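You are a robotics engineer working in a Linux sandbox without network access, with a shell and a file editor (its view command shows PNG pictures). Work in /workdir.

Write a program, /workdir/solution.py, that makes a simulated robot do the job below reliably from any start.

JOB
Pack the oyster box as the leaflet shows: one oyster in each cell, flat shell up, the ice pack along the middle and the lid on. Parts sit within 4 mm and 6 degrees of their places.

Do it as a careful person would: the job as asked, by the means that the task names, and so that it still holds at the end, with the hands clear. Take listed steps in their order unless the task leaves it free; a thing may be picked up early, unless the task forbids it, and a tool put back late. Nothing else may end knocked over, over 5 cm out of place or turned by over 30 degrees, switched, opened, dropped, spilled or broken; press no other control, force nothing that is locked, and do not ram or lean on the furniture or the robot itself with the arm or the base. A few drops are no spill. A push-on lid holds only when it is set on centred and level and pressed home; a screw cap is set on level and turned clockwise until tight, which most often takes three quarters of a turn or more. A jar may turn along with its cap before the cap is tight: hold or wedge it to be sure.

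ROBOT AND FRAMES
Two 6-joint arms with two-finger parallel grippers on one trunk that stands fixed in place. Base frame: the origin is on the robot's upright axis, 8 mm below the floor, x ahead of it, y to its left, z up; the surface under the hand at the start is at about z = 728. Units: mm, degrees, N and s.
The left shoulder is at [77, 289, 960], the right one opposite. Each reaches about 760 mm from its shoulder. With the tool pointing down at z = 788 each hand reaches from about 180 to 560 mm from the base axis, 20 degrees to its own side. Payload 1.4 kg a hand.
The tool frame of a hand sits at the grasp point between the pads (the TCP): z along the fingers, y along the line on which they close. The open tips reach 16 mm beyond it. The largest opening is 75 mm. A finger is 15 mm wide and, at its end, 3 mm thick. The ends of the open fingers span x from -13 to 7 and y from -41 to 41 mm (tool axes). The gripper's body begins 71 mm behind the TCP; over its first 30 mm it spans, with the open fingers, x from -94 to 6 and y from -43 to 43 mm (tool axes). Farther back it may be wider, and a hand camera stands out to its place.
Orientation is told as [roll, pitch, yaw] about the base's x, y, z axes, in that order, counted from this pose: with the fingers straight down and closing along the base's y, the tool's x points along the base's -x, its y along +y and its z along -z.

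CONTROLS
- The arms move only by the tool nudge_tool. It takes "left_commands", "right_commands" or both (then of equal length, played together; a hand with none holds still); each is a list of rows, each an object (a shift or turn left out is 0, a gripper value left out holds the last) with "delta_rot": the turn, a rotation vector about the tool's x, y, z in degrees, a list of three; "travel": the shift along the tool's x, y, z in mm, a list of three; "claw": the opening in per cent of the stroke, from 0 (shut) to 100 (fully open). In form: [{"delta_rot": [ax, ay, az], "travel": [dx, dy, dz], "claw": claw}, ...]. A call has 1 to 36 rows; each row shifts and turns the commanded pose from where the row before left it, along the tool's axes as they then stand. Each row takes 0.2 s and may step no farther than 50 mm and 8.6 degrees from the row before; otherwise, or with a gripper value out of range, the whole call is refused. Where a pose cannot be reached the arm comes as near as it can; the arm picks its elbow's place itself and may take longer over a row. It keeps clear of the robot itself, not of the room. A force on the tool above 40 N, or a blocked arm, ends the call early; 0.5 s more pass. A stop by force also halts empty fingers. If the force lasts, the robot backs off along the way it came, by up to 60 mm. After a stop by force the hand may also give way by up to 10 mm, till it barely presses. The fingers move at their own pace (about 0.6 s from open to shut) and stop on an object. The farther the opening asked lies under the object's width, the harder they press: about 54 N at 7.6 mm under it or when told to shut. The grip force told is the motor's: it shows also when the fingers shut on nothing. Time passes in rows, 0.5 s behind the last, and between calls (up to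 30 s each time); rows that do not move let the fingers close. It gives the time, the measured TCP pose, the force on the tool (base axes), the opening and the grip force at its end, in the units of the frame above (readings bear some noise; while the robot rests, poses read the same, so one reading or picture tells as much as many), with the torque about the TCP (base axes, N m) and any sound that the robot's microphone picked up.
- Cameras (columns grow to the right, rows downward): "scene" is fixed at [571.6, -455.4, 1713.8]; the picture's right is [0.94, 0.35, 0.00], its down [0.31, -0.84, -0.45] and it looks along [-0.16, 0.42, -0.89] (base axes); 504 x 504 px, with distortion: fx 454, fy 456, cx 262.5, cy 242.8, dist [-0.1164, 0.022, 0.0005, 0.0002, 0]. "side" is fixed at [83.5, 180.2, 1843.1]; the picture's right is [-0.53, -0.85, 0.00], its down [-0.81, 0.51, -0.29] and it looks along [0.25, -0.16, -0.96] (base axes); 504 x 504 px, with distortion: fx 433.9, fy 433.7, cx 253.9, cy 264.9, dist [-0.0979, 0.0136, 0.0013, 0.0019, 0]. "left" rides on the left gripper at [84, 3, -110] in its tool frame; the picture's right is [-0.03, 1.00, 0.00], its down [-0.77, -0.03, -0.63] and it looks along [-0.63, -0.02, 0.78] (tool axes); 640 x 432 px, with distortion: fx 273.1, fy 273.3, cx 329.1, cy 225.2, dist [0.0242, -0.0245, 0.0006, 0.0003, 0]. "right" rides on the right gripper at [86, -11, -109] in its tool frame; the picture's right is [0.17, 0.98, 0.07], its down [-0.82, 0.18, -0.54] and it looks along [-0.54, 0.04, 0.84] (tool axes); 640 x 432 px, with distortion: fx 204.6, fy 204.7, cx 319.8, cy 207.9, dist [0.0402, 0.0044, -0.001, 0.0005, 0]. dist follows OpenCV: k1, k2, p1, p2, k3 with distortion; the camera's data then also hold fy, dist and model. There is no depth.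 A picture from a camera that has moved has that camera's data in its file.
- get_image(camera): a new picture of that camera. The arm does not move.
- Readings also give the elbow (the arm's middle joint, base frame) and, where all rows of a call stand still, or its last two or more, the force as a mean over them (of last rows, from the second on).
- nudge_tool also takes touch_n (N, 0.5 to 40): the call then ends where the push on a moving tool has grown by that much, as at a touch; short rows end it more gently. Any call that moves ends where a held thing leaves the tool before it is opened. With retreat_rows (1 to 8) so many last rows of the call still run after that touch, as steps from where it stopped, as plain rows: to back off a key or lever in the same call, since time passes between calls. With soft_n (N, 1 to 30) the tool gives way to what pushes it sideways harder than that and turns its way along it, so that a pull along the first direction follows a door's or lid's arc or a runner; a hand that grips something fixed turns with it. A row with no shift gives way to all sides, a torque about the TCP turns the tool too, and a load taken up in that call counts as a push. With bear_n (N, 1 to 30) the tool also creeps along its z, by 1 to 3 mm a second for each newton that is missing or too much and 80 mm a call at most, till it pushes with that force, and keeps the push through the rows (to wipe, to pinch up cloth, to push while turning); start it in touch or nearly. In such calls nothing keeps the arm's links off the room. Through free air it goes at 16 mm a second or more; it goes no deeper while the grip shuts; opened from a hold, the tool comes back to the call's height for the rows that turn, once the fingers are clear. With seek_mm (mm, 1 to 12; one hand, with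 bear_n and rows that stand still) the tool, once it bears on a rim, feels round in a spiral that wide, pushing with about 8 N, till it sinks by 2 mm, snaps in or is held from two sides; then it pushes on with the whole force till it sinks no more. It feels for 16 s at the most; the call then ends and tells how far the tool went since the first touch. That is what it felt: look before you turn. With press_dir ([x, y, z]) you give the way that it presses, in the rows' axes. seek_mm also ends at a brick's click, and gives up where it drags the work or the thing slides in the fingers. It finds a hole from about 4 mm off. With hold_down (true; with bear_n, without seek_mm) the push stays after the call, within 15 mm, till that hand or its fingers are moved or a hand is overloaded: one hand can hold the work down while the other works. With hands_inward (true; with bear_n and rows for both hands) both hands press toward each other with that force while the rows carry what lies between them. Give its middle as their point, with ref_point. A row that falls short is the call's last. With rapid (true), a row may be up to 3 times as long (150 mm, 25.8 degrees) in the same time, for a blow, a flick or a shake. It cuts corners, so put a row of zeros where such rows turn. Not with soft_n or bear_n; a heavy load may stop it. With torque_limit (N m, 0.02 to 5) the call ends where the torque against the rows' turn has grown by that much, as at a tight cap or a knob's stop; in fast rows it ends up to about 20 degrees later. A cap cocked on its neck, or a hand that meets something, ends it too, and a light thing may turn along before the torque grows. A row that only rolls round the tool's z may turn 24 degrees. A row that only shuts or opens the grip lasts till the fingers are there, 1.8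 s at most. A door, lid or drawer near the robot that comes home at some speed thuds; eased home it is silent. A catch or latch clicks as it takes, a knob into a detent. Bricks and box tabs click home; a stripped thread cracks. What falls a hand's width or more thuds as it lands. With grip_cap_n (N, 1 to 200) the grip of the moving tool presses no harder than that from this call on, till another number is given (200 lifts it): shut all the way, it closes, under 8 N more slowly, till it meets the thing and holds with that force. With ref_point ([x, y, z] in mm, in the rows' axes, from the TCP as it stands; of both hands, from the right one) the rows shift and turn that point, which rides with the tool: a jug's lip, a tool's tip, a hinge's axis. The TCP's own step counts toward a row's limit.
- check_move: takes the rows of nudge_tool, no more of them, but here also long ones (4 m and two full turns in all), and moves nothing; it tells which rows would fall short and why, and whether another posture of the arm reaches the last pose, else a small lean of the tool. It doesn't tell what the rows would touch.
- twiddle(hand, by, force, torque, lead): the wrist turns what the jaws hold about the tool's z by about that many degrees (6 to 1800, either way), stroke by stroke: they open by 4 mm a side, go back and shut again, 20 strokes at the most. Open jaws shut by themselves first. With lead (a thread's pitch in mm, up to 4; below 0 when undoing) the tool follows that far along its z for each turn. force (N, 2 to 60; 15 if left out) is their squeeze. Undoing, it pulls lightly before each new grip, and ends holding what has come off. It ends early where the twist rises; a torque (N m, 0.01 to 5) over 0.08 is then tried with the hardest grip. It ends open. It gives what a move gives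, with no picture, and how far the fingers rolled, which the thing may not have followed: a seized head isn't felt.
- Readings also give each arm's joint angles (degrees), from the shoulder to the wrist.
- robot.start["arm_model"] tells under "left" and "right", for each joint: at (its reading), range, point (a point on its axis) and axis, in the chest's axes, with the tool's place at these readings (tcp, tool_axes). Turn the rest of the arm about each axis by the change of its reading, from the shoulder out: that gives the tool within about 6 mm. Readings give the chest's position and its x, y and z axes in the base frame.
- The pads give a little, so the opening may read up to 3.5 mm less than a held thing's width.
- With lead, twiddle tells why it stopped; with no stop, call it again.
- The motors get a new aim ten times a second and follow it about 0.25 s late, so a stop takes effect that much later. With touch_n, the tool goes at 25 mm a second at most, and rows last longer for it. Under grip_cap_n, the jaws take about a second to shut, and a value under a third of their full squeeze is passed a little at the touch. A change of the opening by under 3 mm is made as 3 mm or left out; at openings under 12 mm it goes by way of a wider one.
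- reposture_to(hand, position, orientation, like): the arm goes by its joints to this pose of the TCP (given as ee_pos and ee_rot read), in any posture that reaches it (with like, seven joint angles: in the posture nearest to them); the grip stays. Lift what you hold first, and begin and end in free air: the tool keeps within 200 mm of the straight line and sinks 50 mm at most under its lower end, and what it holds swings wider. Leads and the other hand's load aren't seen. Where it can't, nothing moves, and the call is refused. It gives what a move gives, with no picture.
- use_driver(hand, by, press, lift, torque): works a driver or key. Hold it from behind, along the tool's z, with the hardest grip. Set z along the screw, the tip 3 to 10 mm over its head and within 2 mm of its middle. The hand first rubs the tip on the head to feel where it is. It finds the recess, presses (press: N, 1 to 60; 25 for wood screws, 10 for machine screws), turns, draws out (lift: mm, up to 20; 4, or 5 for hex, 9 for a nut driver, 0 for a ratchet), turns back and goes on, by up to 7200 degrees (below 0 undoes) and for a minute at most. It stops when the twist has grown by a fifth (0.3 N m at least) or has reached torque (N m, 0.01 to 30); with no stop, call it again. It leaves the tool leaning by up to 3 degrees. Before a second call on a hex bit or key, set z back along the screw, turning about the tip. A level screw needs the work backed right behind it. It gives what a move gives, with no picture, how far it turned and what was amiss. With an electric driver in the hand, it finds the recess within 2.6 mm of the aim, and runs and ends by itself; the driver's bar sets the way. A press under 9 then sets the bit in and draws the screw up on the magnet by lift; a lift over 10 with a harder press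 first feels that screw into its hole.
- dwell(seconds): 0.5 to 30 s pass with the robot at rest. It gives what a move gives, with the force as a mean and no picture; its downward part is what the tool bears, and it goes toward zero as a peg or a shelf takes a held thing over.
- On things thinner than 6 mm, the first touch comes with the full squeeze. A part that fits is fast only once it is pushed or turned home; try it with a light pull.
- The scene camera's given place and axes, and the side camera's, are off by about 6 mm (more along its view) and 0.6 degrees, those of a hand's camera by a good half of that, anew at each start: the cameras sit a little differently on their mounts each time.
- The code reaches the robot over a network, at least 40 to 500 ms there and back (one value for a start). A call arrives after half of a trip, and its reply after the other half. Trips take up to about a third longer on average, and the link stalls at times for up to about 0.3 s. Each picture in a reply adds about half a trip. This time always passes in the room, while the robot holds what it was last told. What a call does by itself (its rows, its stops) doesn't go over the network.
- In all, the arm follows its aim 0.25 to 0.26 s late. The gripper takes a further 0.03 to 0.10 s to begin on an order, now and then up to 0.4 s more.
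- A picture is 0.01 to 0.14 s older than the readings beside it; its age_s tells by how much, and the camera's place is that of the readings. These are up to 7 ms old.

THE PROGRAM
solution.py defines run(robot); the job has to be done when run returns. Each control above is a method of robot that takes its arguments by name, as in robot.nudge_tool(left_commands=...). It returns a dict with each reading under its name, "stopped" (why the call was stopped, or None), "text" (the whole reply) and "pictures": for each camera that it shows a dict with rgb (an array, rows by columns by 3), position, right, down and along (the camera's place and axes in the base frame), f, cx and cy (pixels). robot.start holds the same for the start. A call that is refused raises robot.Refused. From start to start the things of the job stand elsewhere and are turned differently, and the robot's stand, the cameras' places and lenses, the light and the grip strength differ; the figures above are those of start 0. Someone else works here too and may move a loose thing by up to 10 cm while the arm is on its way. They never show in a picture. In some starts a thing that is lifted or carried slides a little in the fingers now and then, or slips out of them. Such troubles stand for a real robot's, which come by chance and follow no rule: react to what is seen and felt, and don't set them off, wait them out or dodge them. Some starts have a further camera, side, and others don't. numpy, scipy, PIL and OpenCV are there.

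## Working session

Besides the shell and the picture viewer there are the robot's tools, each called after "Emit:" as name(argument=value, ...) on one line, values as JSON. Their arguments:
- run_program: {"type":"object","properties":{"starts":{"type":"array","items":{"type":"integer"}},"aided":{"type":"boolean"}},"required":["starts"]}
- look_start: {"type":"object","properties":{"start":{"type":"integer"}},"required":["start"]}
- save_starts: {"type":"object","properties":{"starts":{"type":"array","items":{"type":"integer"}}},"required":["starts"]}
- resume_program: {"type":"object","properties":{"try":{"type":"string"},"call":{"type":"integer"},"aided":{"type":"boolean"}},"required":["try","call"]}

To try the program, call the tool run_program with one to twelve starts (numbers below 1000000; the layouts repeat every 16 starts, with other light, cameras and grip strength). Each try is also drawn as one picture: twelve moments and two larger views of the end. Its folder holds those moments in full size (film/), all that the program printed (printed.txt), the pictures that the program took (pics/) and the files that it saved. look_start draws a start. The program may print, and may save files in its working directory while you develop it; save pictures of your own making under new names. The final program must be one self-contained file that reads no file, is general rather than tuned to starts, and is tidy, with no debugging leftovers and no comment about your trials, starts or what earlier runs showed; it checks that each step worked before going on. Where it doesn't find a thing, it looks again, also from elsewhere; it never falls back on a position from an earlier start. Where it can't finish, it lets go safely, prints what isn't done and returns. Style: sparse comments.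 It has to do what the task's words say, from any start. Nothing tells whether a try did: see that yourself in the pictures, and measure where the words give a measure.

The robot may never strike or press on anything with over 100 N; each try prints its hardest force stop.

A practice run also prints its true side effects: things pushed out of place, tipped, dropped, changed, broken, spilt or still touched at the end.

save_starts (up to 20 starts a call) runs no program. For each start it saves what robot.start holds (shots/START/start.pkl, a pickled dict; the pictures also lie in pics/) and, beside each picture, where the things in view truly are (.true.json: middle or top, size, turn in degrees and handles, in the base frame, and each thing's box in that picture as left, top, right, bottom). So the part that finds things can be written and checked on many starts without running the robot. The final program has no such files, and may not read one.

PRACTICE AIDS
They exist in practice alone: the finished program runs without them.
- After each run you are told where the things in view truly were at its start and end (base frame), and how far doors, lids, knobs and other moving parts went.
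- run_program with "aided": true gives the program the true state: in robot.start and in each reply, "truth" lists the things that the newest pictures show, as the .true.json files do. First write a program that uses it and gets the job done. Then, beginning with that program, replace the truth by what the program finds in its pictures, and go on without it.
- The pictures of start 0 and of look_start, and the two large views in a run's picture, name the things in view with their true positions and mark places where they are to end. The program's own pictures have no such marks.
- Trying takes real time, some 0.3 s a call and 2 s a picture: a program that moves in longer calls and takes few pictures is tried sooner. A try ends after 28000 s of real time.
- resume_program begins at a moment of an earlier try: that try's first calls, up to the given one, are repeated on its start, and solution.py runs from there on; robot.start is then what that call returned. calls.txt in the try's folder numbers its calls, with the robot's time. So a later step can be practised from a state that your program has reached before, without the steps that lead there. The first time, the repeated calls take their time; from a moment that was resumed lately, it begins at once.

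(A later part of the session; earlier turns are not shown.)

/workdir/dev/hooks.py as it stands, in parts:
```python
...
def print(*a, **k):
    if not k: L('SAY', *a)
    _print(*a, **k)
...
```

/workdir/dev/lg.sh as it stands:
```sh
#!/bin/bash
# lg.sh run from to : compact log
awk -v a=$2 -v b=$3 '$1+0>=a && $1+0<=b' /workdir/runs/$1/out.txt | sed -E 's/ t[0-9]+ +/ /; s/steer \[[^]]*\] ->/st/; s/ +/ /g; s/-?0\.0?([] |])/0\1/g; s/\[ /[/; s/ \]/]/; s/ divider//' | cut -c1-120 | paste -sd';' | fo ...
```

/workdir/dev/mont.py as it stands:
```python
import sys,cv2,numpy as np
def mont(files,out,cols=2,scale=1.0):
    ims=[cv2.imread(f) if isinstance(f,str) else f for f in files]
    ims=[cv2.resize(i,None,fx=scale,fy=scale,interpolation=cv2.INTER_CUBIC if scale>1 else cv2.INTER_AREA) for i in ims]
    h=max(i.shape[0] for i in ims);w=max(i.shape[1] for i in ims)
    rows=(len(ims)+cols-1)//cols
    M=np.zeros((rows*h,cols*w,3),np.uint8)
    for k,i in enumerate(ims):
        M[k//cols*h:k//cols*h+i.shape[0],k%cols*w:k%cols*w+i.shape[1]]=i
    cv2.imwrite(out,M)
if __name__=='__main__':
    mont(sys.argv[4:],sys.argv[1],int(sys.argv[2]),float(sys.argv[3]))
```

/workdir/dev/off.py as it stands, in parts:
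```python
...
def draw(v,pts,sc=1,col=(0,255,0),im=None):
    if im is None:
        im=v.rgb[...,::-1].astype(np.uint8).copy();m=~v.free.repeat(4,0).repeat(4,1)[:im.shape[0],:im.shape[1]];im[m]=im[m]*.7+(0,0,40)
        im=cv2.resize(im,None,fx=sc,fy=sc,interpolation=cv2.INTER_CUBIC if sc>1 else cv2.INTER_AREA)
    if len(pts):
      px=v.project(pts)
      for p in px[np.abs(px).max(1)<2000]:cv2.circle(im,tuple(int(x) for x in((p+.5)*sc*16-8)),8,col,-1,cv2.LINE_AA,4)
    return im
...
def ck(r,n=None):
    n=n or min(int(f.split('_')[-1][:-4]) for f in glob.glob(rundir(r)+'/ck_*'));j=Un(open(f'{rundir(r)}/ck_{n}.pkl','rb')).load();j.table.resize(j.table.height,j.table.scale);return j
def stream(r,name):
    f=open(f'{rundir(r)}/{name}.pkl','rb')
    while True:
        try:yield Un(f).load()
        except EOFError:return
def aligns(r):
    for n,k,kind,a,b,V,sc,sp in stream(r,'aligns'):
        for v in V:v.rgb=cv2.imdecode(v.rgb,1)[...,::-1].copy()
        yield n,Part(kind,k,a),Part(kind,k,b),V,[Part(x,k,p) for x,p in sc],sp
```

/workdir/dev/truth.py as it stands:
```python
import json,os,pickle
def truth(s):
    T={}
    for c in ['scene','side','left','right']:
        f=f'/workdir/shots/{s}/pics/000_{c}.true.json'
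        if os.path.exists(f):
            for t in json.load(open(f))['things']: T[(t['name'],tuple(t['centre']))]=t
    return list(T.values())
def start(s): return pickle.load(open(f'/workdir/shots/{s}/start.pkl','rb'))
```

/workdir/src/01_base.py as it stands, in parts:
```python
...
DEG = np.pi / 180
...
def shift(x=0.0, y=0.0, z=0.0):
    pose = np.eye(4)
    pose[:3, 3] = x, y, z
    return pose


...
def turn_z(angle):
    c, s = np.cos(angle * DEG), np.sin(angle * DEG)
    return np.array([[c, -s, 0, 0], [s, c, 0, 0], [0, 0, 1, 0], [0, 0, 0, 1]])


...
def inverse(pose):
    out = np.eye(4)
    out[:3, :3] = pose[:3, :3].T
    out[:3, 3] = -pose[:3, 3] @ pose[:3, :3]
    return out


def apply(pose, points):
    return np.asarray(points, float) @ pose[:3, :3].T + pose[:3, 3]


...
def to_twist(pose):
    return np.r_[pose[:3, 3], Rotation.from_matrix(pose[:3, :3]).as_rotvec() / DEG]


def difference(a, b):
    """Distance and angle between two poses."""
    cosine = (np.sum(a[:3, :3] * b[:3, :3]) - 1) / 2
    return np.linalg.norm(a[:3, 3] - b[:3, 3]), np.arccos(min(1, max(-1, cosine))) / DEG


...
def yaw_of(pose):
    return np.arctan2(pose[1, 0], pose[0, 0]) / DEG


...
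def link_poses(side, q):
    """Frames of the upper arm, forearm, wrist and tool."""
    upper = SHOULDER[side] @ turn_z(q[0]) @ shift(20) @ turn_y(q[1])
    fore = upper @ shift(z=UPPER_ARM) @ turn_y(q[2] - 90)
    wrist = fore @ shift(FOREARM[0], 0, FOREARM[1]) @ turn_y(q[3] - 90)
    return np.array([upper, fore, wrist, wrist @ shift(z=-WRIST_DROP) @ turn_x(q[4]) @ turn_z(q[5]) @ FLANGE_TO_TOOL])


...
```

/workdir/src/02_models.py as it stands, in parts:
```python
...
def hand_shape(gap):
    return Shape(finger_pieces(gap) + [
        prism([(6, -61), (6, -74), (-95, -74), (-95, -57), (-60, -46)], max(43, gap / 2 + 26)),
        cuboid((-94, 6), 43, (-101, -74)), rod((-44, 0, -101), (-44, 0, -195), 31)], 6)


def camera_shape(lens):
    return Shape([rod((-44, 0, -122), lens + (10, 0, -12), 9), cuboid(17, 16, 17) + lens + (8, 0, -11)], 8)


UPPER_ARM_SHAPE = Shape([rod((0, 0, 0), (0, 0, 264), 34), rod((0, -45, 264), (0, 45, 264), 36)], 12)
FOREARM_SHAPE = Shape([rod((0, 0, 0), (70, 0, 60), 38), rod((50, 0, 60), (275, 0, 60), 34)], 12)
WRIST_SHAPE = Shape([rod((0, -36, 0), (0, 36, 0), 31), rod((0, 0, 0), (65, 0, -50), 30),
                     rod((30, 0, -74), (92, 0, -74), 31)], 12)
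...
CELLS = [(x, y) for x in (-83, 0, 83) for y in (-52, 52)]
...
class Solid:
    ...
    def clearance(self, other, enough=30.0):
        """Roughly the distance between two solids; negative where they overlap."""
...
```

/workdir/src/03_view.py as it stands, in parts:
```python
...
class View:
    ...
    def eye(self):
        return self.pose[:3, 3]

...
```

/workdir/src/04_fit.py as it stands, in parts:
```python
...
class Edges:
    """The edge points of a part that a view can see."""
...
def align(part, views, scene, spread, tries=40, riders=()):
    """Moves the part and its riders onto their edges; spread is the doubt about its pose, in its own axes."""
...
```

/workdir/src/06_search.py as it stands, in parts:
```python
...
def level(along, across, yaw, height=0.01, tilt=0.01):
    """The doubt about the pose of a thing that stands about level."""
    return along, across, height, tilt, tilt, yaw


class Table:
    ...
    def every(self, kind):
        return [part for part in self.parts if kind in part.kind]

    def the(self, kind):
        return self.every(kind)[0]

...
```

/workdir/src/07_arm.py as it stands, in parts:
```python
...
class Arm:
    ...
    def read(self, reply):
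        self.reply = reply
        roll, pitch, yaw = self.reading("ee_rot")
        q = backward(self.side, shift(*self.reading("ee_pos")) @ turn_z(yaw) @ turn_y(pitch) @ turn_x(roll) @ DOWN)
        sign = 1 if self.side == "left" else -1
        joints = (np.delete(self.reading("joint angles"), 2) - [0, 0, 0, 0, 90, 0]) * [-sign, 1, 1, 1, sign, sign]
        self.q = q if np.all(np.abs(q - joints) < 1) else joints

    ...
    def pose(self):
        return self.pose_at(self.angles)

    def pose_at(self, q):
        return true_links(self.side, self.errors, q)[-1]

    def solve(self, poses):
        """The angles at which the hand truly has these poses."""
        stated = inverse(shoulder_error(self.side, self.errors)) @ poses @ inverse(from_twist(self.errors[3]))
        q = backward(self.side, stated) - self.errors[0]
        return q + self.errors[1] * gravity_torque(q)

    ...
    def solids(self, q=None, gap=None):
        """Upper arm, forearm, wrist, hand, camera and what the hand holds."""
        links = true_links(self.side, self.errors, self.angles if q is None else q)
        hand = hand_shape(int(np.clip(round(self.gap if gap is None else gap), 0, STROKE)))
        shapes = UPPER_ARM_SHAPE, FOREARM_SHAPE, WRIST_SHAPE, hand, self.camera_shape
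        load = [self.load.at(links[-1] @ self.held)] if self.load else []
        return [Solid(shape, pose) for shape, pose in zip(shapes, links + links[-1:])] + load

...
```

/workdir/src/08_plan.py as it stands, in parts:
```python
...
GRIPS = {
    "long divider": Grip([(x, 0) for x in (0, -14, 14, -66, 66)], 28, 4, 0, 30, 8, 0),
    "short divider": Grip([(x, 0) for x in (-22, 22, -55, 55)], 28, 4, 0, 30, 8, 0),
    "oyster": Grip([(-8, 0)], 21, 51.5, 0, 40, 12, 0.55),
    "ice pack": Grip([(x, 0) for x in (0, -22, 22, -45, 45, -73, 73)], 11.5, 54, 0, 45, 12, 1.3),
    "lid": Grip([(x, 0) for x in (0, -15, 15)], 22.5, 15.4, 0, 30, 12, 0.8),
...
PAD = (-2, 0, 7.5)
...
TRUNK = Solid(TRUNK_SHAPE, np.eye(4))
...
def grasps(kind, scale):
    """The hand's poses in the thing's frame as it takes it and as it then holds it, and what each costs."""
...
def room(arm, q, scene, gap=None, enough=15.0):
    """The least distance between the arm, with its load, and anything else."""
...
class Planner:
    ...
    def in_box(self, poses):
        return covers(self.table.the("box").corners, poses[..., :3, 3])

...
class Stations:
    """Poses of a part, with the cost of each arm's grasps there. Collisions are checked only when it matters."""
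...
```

View /workdir/v/a.png

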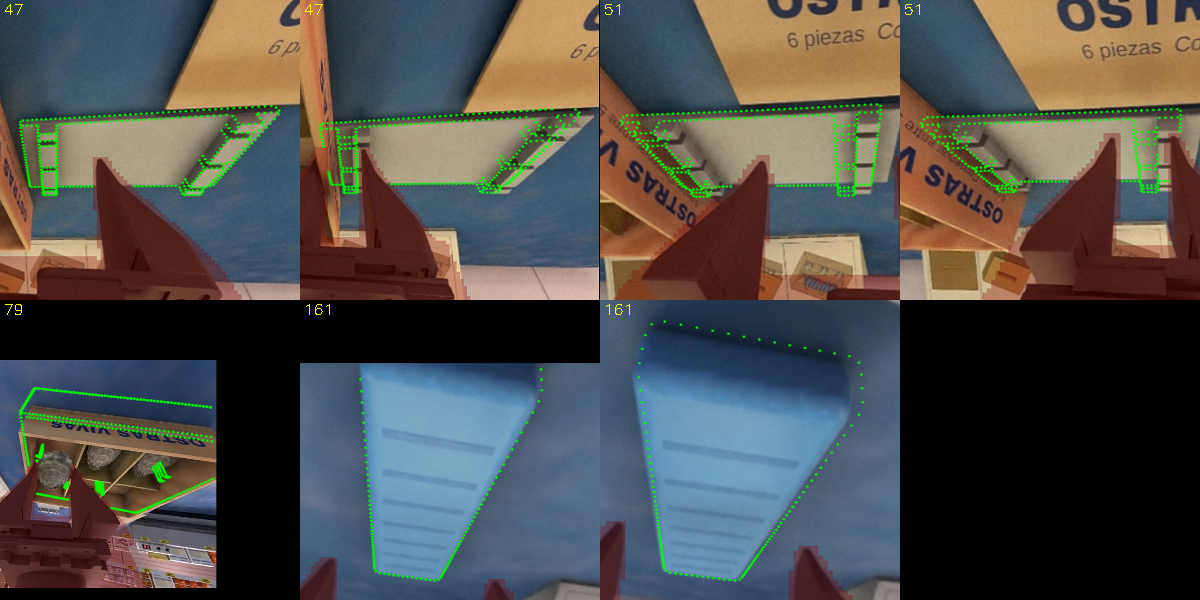

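```bash
cd /workdir/dev && export OMP_NUM_THREADS=1 OPENBLAS_NUM_THREADS=1 && ./lg.sh 018_start42 305 318 | cut -c1-700; grep -E "^(306|307) " ../runs/018_start42/texts.txt | sed -E 's/left_[^|]*\|//g' | cut -c1-420; python3 - <<'EOF'
from off import *
import re,collections
S=collections.defaultdict(list)
for f in glob.glob('/workdir/runs/01[78]*/out.txt'):
    for m in re.finditer(r'align#(\d+) ([a-z ]+) ([\d.]+) (\d+)',open(f).read()):S[m[2]].append((float(m[3]),f[15:17]+f[23:25]+'#'+m[1]))
for k,v in S.items():print(k,len(v),np.percentile([x[0] for x in v],[10,25,50]),' '.join('%.2f:%s'%x for x in sorted(v) if .5<x[0]<.78)[:420])
E=[]
for f in glob.glob('/workdir/runs/01[2-8]*/texts.txt'):
    for l in open(f):
        for m in re.finditer(r'_elbow: \[(.*?)\]',l):
            e=np.array(m[1].split(','),float);E.append((round(np.hypot(*e[:2])),*e.round(),'body' in l))
print([tuple(int(x) for x in e) for e in sorted(set(E))[:14]])
j=ck('018_start43',367);pl=j.planner;box=j.table.the('box');o=[p for p in j.table.every('oyster') if not pl.in_box(p.pose)][0];k=j.table.scale
for x,y in CELLS:
  for a in(90,-90):
    g=box.pose@shift(x*k,y*k,6*k)@turn_z(a)
    if min(difference(g,p.pose)[0] for p in j.table.every('oyster'))<20:continue
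    t,h,c=grasps('oyster',k);st=Stations(pl,o,[g],h);R=[]
    for idx in zip(*np.nonzero(st.costs<np.inf)):
        arm=j.arms[idx[1]];q=arm.solve(g@h[idx[2]]);R.append((round(room(arm,q,st.scene,51.5*k+6,6),1),arm.side,int(np.arcsin(h[idx[2]][2,0])/DEG),int(np.arcsin(h[idx[2]][2,1])/DEG),[(p.kind[:4],round(room(arm,q,[p],51.5*k+6,6))) for p in st.scene[:-1] if room(arm,q,[p],51.5*k+6,6)<0]))
    print(g[:3,3],a,len(R),sorted(R)[::-1][:4])
print(j.table.the('leaflet').pose[:3,3],yaw_of(j.table.the('leaflet').pose))
EOF
```

```text
305 st [-2.4 -0.7 -3.0|-0.1 0.4 -0.1];305 PUT oyster;308 align#79 box 0.44 738 [-2.6 9.4 3.3 -0.5 -0.1 0.8];308 SAY Trying again: the box is not where it was.;308 ck;308 RECOVER oyster;312 align#80 box 0.89 1585 [-0.1 0.5 0 0 0 -0.1];312 LOCATED box [491. 93. 724.];312 ck;312 PUT oyster;316 align#81 box 0.97 655 [-0.8 0.4 -0.5 0.2 -0.3 0.2];316 align#82 oyster 1.79 100 [1.7 -0.6 0.1 0.4 -0.7 -0.3];316 align#83 oyster 1.80 100 [1.1 0 -0.6 0.2 -0.5 0.1];317 st [3.6 3.4 12.9|1.8 -0.8 0.2];318 st [-0.8 0.2 -2.4|0.8 0.7 0.1];318 height 11.6
306 nudge_tool {'right_commands': 36} real 6.4 time_s: 875.6 |         right_ee_pos: [541.0, 18.2, 823.7] | right_ee_rot: [-10.6, -18.2, 77.0] | right_contact_force: [-9.0, -6.9, -1.8] | right_ft_torque: [-0.09, 0.05, -0.09] | right_finger_gap: 47.1 | right_gripper_force: 60.0 | right_joint angles: [35.1, 72.7, 0.0, 25.8, 60.9, 86.1, -39.4] | right_elbow: [283.0, -144.1, 1038.9] | right joints allow a turn about the 
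307 nudge_tool {'right_commands': 3} real 1.5 time_s: 877.2 |         right_ee_pos: [550.3, 22.0, 832.7] | right_ee_rot: [-12.5, -20.0, 77.3] | right_contact_force: [9.1, 5.6, -0.1] | right_ft_torque: [-0.02, 0.07, -0.01] | right_finger_gap: 47.1 | right_gripper_force: 59.8 | right_joint angles: [34.9, 72.7, 0.0, 24.3, 59.8, 86.2, -39.4] | right_elbow: [283.0, -144.1, 1038.9] | right joints allow a turn about the too
long divider 114 [0.82 0.88 0.93] 0.51:1736#10 0.67:1736#11 0.68:1736#15 0.70:1839#13 0.71:1839#14 0.74:1736#19 0.75:1739#13
box 519 [0.81 0.86 0.92] 0.58:1743#118 0.64:1743#101 0.65:1743#133 0.67:1733#114 0.67:1743#143 0.68:1743#170 0.68:1743#187 0.70:1736#183 0.71:1839#15 0.71:1839#42 0.72:1743#123 0.73:1733#104 0.73:1733#117 0.73:1733#74 0.73:1733#84 0.73:1733#94 0.75:1733#171 0.75:1736#65 0.75:1739#6 0.75:1745#45 0.76:1733#64 0.76:1739#25 0.77:1739#3 0.77:1839#155
lid 82 [0.18 0.51 0.94] 0.51:1745#196 0.51:1745#201 0.51:1745#209 0.53:1745#200 0.53:1745#208 0.55:1745#190 0.58:1745#192
block 45 [0.78 0.88 0.93] 0.68:1842#49 0.68:1842#51 0.71:1842#50 0.76:1733#48 0.77:1842#47
short divider 222 [0.84 0.92 0.95] 0.56:1739#57 0.64:1739#42 0.65:1739#59 0.75:1739#77 0.75:1839#43
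oyster 757 [0.96 1.57 1.73] 0.54:1838#150
ice pack 132 [0.67 0.77 0.89] 0.60:1743#227 0.62:1743#235 0.63:1743#216 0.64:1743#226 0.65:1743#199 0.65:1743#234 0.66:1743#195 0.66:1743#196 0.66:1743#208 0.66:1743#211 0.67:1743#200 0.67:1743#207 0.67:1743#212 0.67:1743#220 0.67:1743#224 0.67:1743#231 0.67:1839#161 0.69:1743#215 0.69:1743#230 0.69:1745#151 0.70:1743#203 0.70:1743#204 0.70:1745#152 0.72:1743#219 0.72:1745#156 0.72:1745#157 0.73:1745#150 0.74:1743#223 0.74:1839#172 0.75:1842#169 
[(139, 103, -94, 1142, 0), (147, 137, -54, 1075, 0), (150, 129, -77, 1115, 0), (156, 127, 91, 1133, 0), (156, 127, 91, 1133, 1), (157, 148, 52, 1063, 1), (157, 151, 44, 1041, 0), (157, 151, 45, 1043, 0), (157, 152, 41, 1031, 0), (158, 149, 52, 1063, 0), (159, 137, -81, 1117, 0), (165, 136, -94, 1133, 0), (165, 144, -80, 1112, 0), (165, 153, -63, 1081, 0)]
[549.48   2.   736.13] 90 49 [(np.float64(-2.2), 'left', -19, -8, [('shor', -2)]), (np.float64(-2.2), 'left', -24, -4, [('box', -2), ('shor', 0)]), (np.float64(-2.8), 'left', -24, -8, [('shor', -3)]), (np.float64(-2.9), 'right', -29, -8, [('shor', -3)])]
[549.48   2.   736.13] -90 60 [(np.float64(-1.6), 'left', -19, -4, [('box', -2)]), (np.float64(-2.2), 'left', -14, -8, [('shor', -2)]), (np.float64(-2.2), 'left', -19, -8, [('shor', -2)]), (np.float64(-2.2), 'left', -24, -4, [('box', -2), ('shor', 0)])]
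[902.76  97.46 731.93] -105.6619886778826
```

```bash
cd /workdir/dev && export OMP_NUM_THREADS=1 OPENBLAS_NUM_THREADS=1 && python3 - <<'EOF'
from off import *
import re
ims=[]
for n,a,b,V,sc,sp in aligns('018_start42'):
    if n in(79,81):
        v=V[0];print(n,v.q,v.lag,v.eye,a.pose[:3,3]);ims.append(draw(v,Edges(v,a,sc).points,.9))
cv2.imwrite('../v/a.png',np.hstack(ims))
E=[]
for f in glob.glob('/workdir/runs/01[2-8]*/texts.txt'):
    for l in open(f):
        for m in re.finditer(r'(left|right)_ee_pos: \[(.*?)\].*?finger_gap: ([\d.]+).*?joint angles: \[(.*?)\]',l):
            if float(m[2].split(',')[0])>300 or m[1]+'_comm' not in l:continue
            sign=1 if m[1]=='left' else -1;q=(np.delete(np.array(m[4].split(','),float),2)-[0,0,0,0,90,0])*[-sign,1,1,1,sign,sign];Lk=link_poses(m[1],q)
            c=[round(Solid(s,p).clearance(TRUNK,60)) for s,p in((UPPER_ARM_SHAPE,Lk[0]),(FOREARM_SHAPE,Lk[1]),(WRIST_SHAPE,Lk[2]),(hand_shape(round(float(m[3]))),Lk[3]),(camera_shape(np.array([85,0,-110.])),Lk[3]))]
            E.append((min(c[1:]),*c[1:],'BODY'*('body' in l)))
print(sorted(set(E))[:25],[e for e in E if e[-1]])
EOF
```

```text
79 [34.96 72.66 24.34 59.83  3.72 39.36] [-0.01 -3.84  5.79 -2.78 -0.19  0.12] [498.37 -99.78 904.76] [491.32  93.21 723.8 ]
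81 [34.83 69.02 32.19 56.84  3.48 39.43] [ 0.13 -0.6  -1.31 -0.08 -0.16  0.02] [ 492.83 -105.91  902.22] [491.23  92.7  723.8 ]
[(-5, 60, 60, 60, -5, ''), (2, 60, 60, 60, 2, ''), (3, 60, 60, 60, 3, ''), (4, 60, 57, 4, 47, 'BODY'), (4, 60, 58, 4, 47, ''), (4, 60, 60, 36, 4, ''), (5, 60, 60, 5, 60, 'BODY'), (5, 60, 60, 39, 5, ''), (5, 60, 60, 43, 5, ''), (6, 60, 60, 39, 6, ''), (7, 60, 60, 7, 36, ''), (8, 60, 60, 8, 44, ''), (8, 60, 60, 60, 8, ''), (10, 60, 60, 10, 60, ''), (11, 60, 60, 11, 38, ''), (11, 60, 60, 11, 60, ''), (11, 60, 60, 60, 11, ''), (12, 60, 59, 12, 60, ''), (12, 60, 60, 12, 42, ''), (12, 60, 60, 12, 60, ''), (12, 60, 60, 16, 12, ''), (12, 60, 60, 17, 12, ''), (12, 60, 60, 19, 12, ''), (12, 60, 60, 28, 12, ''), (12, 60, 60, 60, 12, '')] [(5, 60, 60, 5, 60, 'BODY'), (4, 60, 57, 4, 47, 'BODY')]
```

View /workdir/v/a.png

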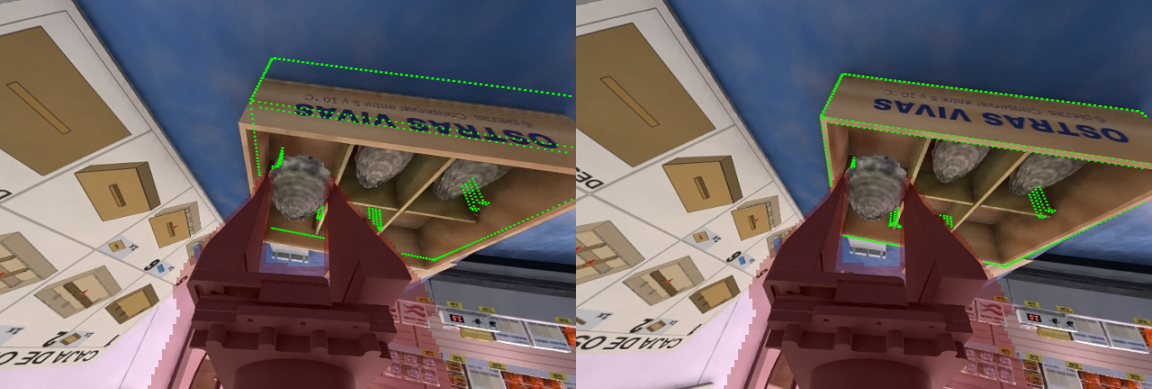

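```bash
cd /workdir/dev && export OMP_NUM_THREADS=1 OPENBLAS_NUM_THREADS=1 && python3 - <<'EOF'
from off import *
j=ck('018_start42',308);arm=j.arms[1]
for n,a,b,V,sc,sp in aligns('018_start42'):
    if n==79:
        v=V[0];R=[]
        for k in(1,2,3):
            for d in np.arange(-8,8.1,.5):
                v.pose=arm.pose_at(v.q+d*np.eye(6)[k])@arm.mount;p=copy(a);R.append((round(align(p,[v],sc,level(1,1,.3,1,.2),10).share,2),k,float(d),to_twist(inverse(a.pose)@p.pose).round(1)))
        for r in sorted(R,key=lambda r:-r[0]+.03*np.abs(r[3]).sum())[:3]:print(r)
        print(v.lag,arm.errors)
for r in('018_start42','017_start43','018_start43','018_start39'):
  o=[]
  for n,side,fr,path,res,end,fric,load in stream(r,'follow'):
    if n>62 and (end[2]<31 or path[-1][2]<31):o.append('%d%s %.0f>%.0f'%(n,side[0],path[-1][2],end[2]))
  print(r,', '.join(o[:30]))
EOF
grep -E "^308 " ../runs/018_start42/texts.txt | cut -c1-600; ls ../runs/018_start42/pics | sed -n 1,4p
```

```text
(0.96, 2, 2.5, array([ 0.4,  1.2,  0.1,  0.2,  0. , -0.1]))
(0.97, 2, 2.0, array([-0.8, -1.2,  1.7,  0.1, -0.2,  0.2]))
(0.91, 2, 3.0, array([ 1.1,  0.6, -1.6, -0.8, -0.1, -0.2]))
[-0.01 -3.84  5.79 -2.78 -0.19  0.12] [[-0.53  0.78 -0.12  1.25  2.19 -4.93]
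 [ 0.29  0.01  0.05  0.57  0.72  0.56]
 [ 2.81 -4.43  0.63 -0.4  -0.82 -0.13]
 [ 0.47  0.5  -1.42  0.   -0.14  0.08]]
018_start42 66l 31>28, 74l 32>30, 156l 26>29, 183l 31>28, 292r 32>30, 307r 30>24, 315r 31>31, 317r 30>30, 329r 31>30, 339r 30>33, 340r 26>28, 342r 31>30, 349r 29>27, 353l 30>31, 369r 29>26, 396r 28>26, 398r 27>23, 411r 29>29, 413r 34>30, 422r 31>30, 424r 28>29, 433r 28>28, 472l 30>29, 548r 27>29, 549r 30>31, 552r 30>30, 553r 30>32, 554r 30>32, 556r 27>30, 557r 28>32
017_start43 403l 29>28, 431l 27>28, 432l 30>31, 567r 26>24
018_start43 243r 29>29, 252r 29>28, 263r 31>30, 265r 28>25
018_start39 74l 31>30, 362r 27>23, 364r 29>29, 373r 32>30, 375r 29>29, 385r 26>27, 450r 28>26
308 get_image {'camera': 'right'} real 0.8 taken
000_left.json
000_left.png
000_right.json
000_right.png
```

```bash
cd /workdir/dev && export OMP_NUM_THREADS=1 OPENBLAS_NUM_THREADS=1 && grep -h " gap " ../runs/01[2-8]*/out.txt | awk '$4>0 && ($8>0 || $4-$6>0.85) {printf "%s>%s F%s; ",$4,$6,$8}' | cut -c1-600; echo; cat t_plan.py; ./lg.sh 018_start39 441 470 | cut -c1-1200
```

```text
54.4>52.8 F0; 72.4>58.4 F0; 75.0>59.2 F0; 71.2>59.6 F0; 87.2>75.2 F0; 87.2>75.2 F0; 86.8>74.8 F0; 86.8>74.8 F0; 86.9>74.9 F0; 75.0>73.1 F0; 75.0>73.1 F0; 57.3>56.4 F0; 75.0>72.9 F0; 50.9>49.9 F0; 47.9>47.6 F2; 5.0>6.2 F1; 

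from off import *
def desc(g):
    z=g[:3,2];return 'x%.0f p%.0f r%.0f'%(apply(g,PAD)[0],np.arcsin(g[2,0])/DEG,np.arcsin(g[2,1])/DEG)
for s in map(int,sys.argv[1:]):
    C,tb=pickle.load(open(f'/tmp/G{s}.pkl','rb'));tb.resize(tb.height,tb.scale);tb.surely_top=np.vstack([p.corners for p in tb.parts]);pl=Planner(C.arms,tb);k=tb.scale;box=tb.the('box');t=time.time()
    for a in C.arms:a.q=a.aim=a.home
    def go(p,places):
        goals=[box.pose@x for x in places]
        print(p.kind[:2],end=':')
        for n in range(4):
            l=pl.carry(p,goals)
            if not l:
                for l in pl.slides_into_reach(p):
                    if not l:print('FAIL',end=' ');p.pose=goals[0];return
                    print('slide',l.part.kind,desc(l.taking),(l.goal-l.part.pose)[:2,3],round(wrap(yaw_of(l.goal)-yaw_of(l.part.pose))),end=',');l.part.move(l.goal,tb.riders(l.part))
                continue
            X=l.goal;print(l.arm.side[0].upper(),desc(l.taking),end=',' if X[2,3]>tb.height+1 else 'T,');p.pose=X
            if pl.in_box(X):break
        print(end='| ')
    both=lambda x,y,z,w=0:[shift(x*k,y*k,z*k)@turn_z(w+a) for a in(0,180)]
    print(s,end=' ')
    go(tb.the('long'),both(0,0,FLOOR))
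    for p,x in zip(tb.every('short'),(-41,41)):go(p,both(x,0,FLOOR,90))
    O=tb.every('oyster');tk,hd,base=grasps('oyster',k);S=pl.reach_costs(np.array([o.pose for o in O]),tk)+base;R=[]
    for w in(90,-90):
        cells=np.array([shift(x*k,y*k,FLOOR*k)@turn_z(w) for x,y in CELLS]);E=pl.reach_costs(box.pose@cells,hd)
        c=np.minimum((S[:,None]+E).min((2,3)),8+(E+base).min((1,2)).clip(0,50));i,j=linear_sum_assignment(c);R.append((c[i,j].sum(),c[i,j],cells[j]))
    _,c,cells=min(R,key=lambda r:r[0])
    for i in np.argsort(c):go(O[i],[cells[i]])
    go(tb.the('ice pack'),both(0,0,DIVIDER_TOP));go(tb.the('lid'),both(0,0,RIM-LID_PLUG));print('t %.0f'%(time.time()-t),flush=True)
449 align#155 box 0.77 1944 [0.7 -0.3 0 0 0 0];449 LOCATED box [409. 246. 717.];455 align#156 ice pack 0.84 135 [0.7 0.7 0 0 0 0.1];455 LOCATED ice pack [738. -47. 718.];455 ck;455 GRIP right ice pack [738. -47. 718.] x-77 p-40 r0 to [690 -119. 718.];458 align#157 ice pack 0.90 64 [1.9 -1.3 0 0 0 -0.1];459 st [-3.1 -0.2 -5.5|0.5 1.1 0.1];460 align#158 ice pack 0.88 115 [0.2 0.3 0 0 0 0.1];461 st [-0.8 -0.9 -0.8|0.4 0.3 -0.1];462 st [1.5 -0.2 0.3|0.6 0.1 -0.1];463 gap 0 -> 56.2 F 60;464 st [0.6 0.6 0.4|0.2 0.2 0.2];465 gap 66.7 -> 66.1 F 0;466 st [2.1 2.0 3.3|0.2 -0.7 0.1];467 st [1.5 0.3 2.8|0 -0.6 0.1];468 gap 75.0 -> 74.9 F 0;469 align#159 ice pack 0.90 63 [-0.7 1.4 0 0 0 0.3];469 ck;469 GRIP right ice pack [689. -117. 718.] x-23 p-35 r0 to [420 -20 728.]
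```

```bash
cd /workdir/dev && export OMP_NUM_THREADS=1 OPENBLAS_NUM_THREADS=1 && cat truth.py | head -20; ls ../shots | tr '\n' ' '; python3 - <<'EOF'
from off import *
j=ck('018_start39',431);pl=j.planner;o=j.table.the('ice pack');k=j.table.scale
GRIPS['ice pack']=GRIPS['ice pack']._replace(pitch=55)
t,h,c=grasps('ice pack',k);st=Stations(pl,o,[o.pose],t);R=[]
for idx in zip(*np.nonzero(st.costs<np.inf)):
    arm=j.arms[idx[1]];g=t[idx[2]];q=arm.solve(o.pose@g)
    if abs(g[2,1])<.01:print(int(room(arm,q,st.scene,54*k+6,6)),arm.side,int(apply(g,PAD)[0]),int(np.arcsin(g[2,0])/DEG),q.round(),[(i,round(s.clearance(st.scene[-1]))) for i,s in enumerate(arm.solids(q,60)) if i>2],end=' | ')
print()
for s in sorted(map(int,os.listdir('/workdir/shots'))):
    T={t['name']:t for t in truth(s)};o=[]
    for n in('ice pack','long divider','oyster box'):
        if n in T:
            d=min(np.hypot(T[n]['centre'][0]-60,T[n]['centre'][1]-y) for y in(300,-300))
            if d>{'ice pack':640,'long divider':610,'oyster box':470}[n]:o.append('%s%.0f'%(n[:3],d))
    if o:print(s,s%16,*o,end='; ')
EOF
```

```text
import json,os,pickle
def truth(s):
    T={}
    for c in ['scene','side','left','right']:
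        f=f'/workdir/shots/{s}/pics/000_{c}.true.json'
        if os.path.exists(f):
            for t in json.load(open(f))['things']: T[(t['name'],tuple(t['centre']))]=t
    return list(T.values())
def start(s): return pickle.load(open(f'/workdir/shots/{s}/start.pkl','rb'))
0 1 10 11 12 13 14 15 16 17 18 19 2 20 21 22 23 24 25 26 27 28 29 3 30 31 34 4 43 5 50 59 6 7 8 9 -16 right -23 -55 [18. 88. 30. 10. 12.  4.] [(3, 5), (4, -7)] | -10 right -47 -55 [17. 77. 52. -2. 12.  5.] [(3, 5), (4, -7)] | -7 right -47 -50 [17. 81. 40. 11. 11.  6.] [(3, 4), (4, 5)] | -10 right -76 -55 [ 16.  70.  68. -10.  13.   5.] [(3, 5), (4, -7)] | 2 right -76 -50 [17. 72. 60.  1. 12.  6.] [(3, 4), (4, 5)] | 4 right -76 -45 [17. 75. 50. 12. 11.  7.] [(3, 4), (4, 18)] | 3 right -76 -39 [17. 81. 35. 27.  9.  8.] [(3, 4), (4, 30)] | 
2 2 ice648; 4 4 ice689; 5 5 ice672; 7 7 ice718; 10 10 oys496; 11 11 lon642 oys485; 18 2 ice648; 20 4 ice689; 21 5 ice672; 23 7 ice718; 26 10 oys496; 27 11 lon642 oys485; 34 2 ice648; 43 11 lon642 oys485; 50 2 ice648; 59 11 lon642 oys485; 
```

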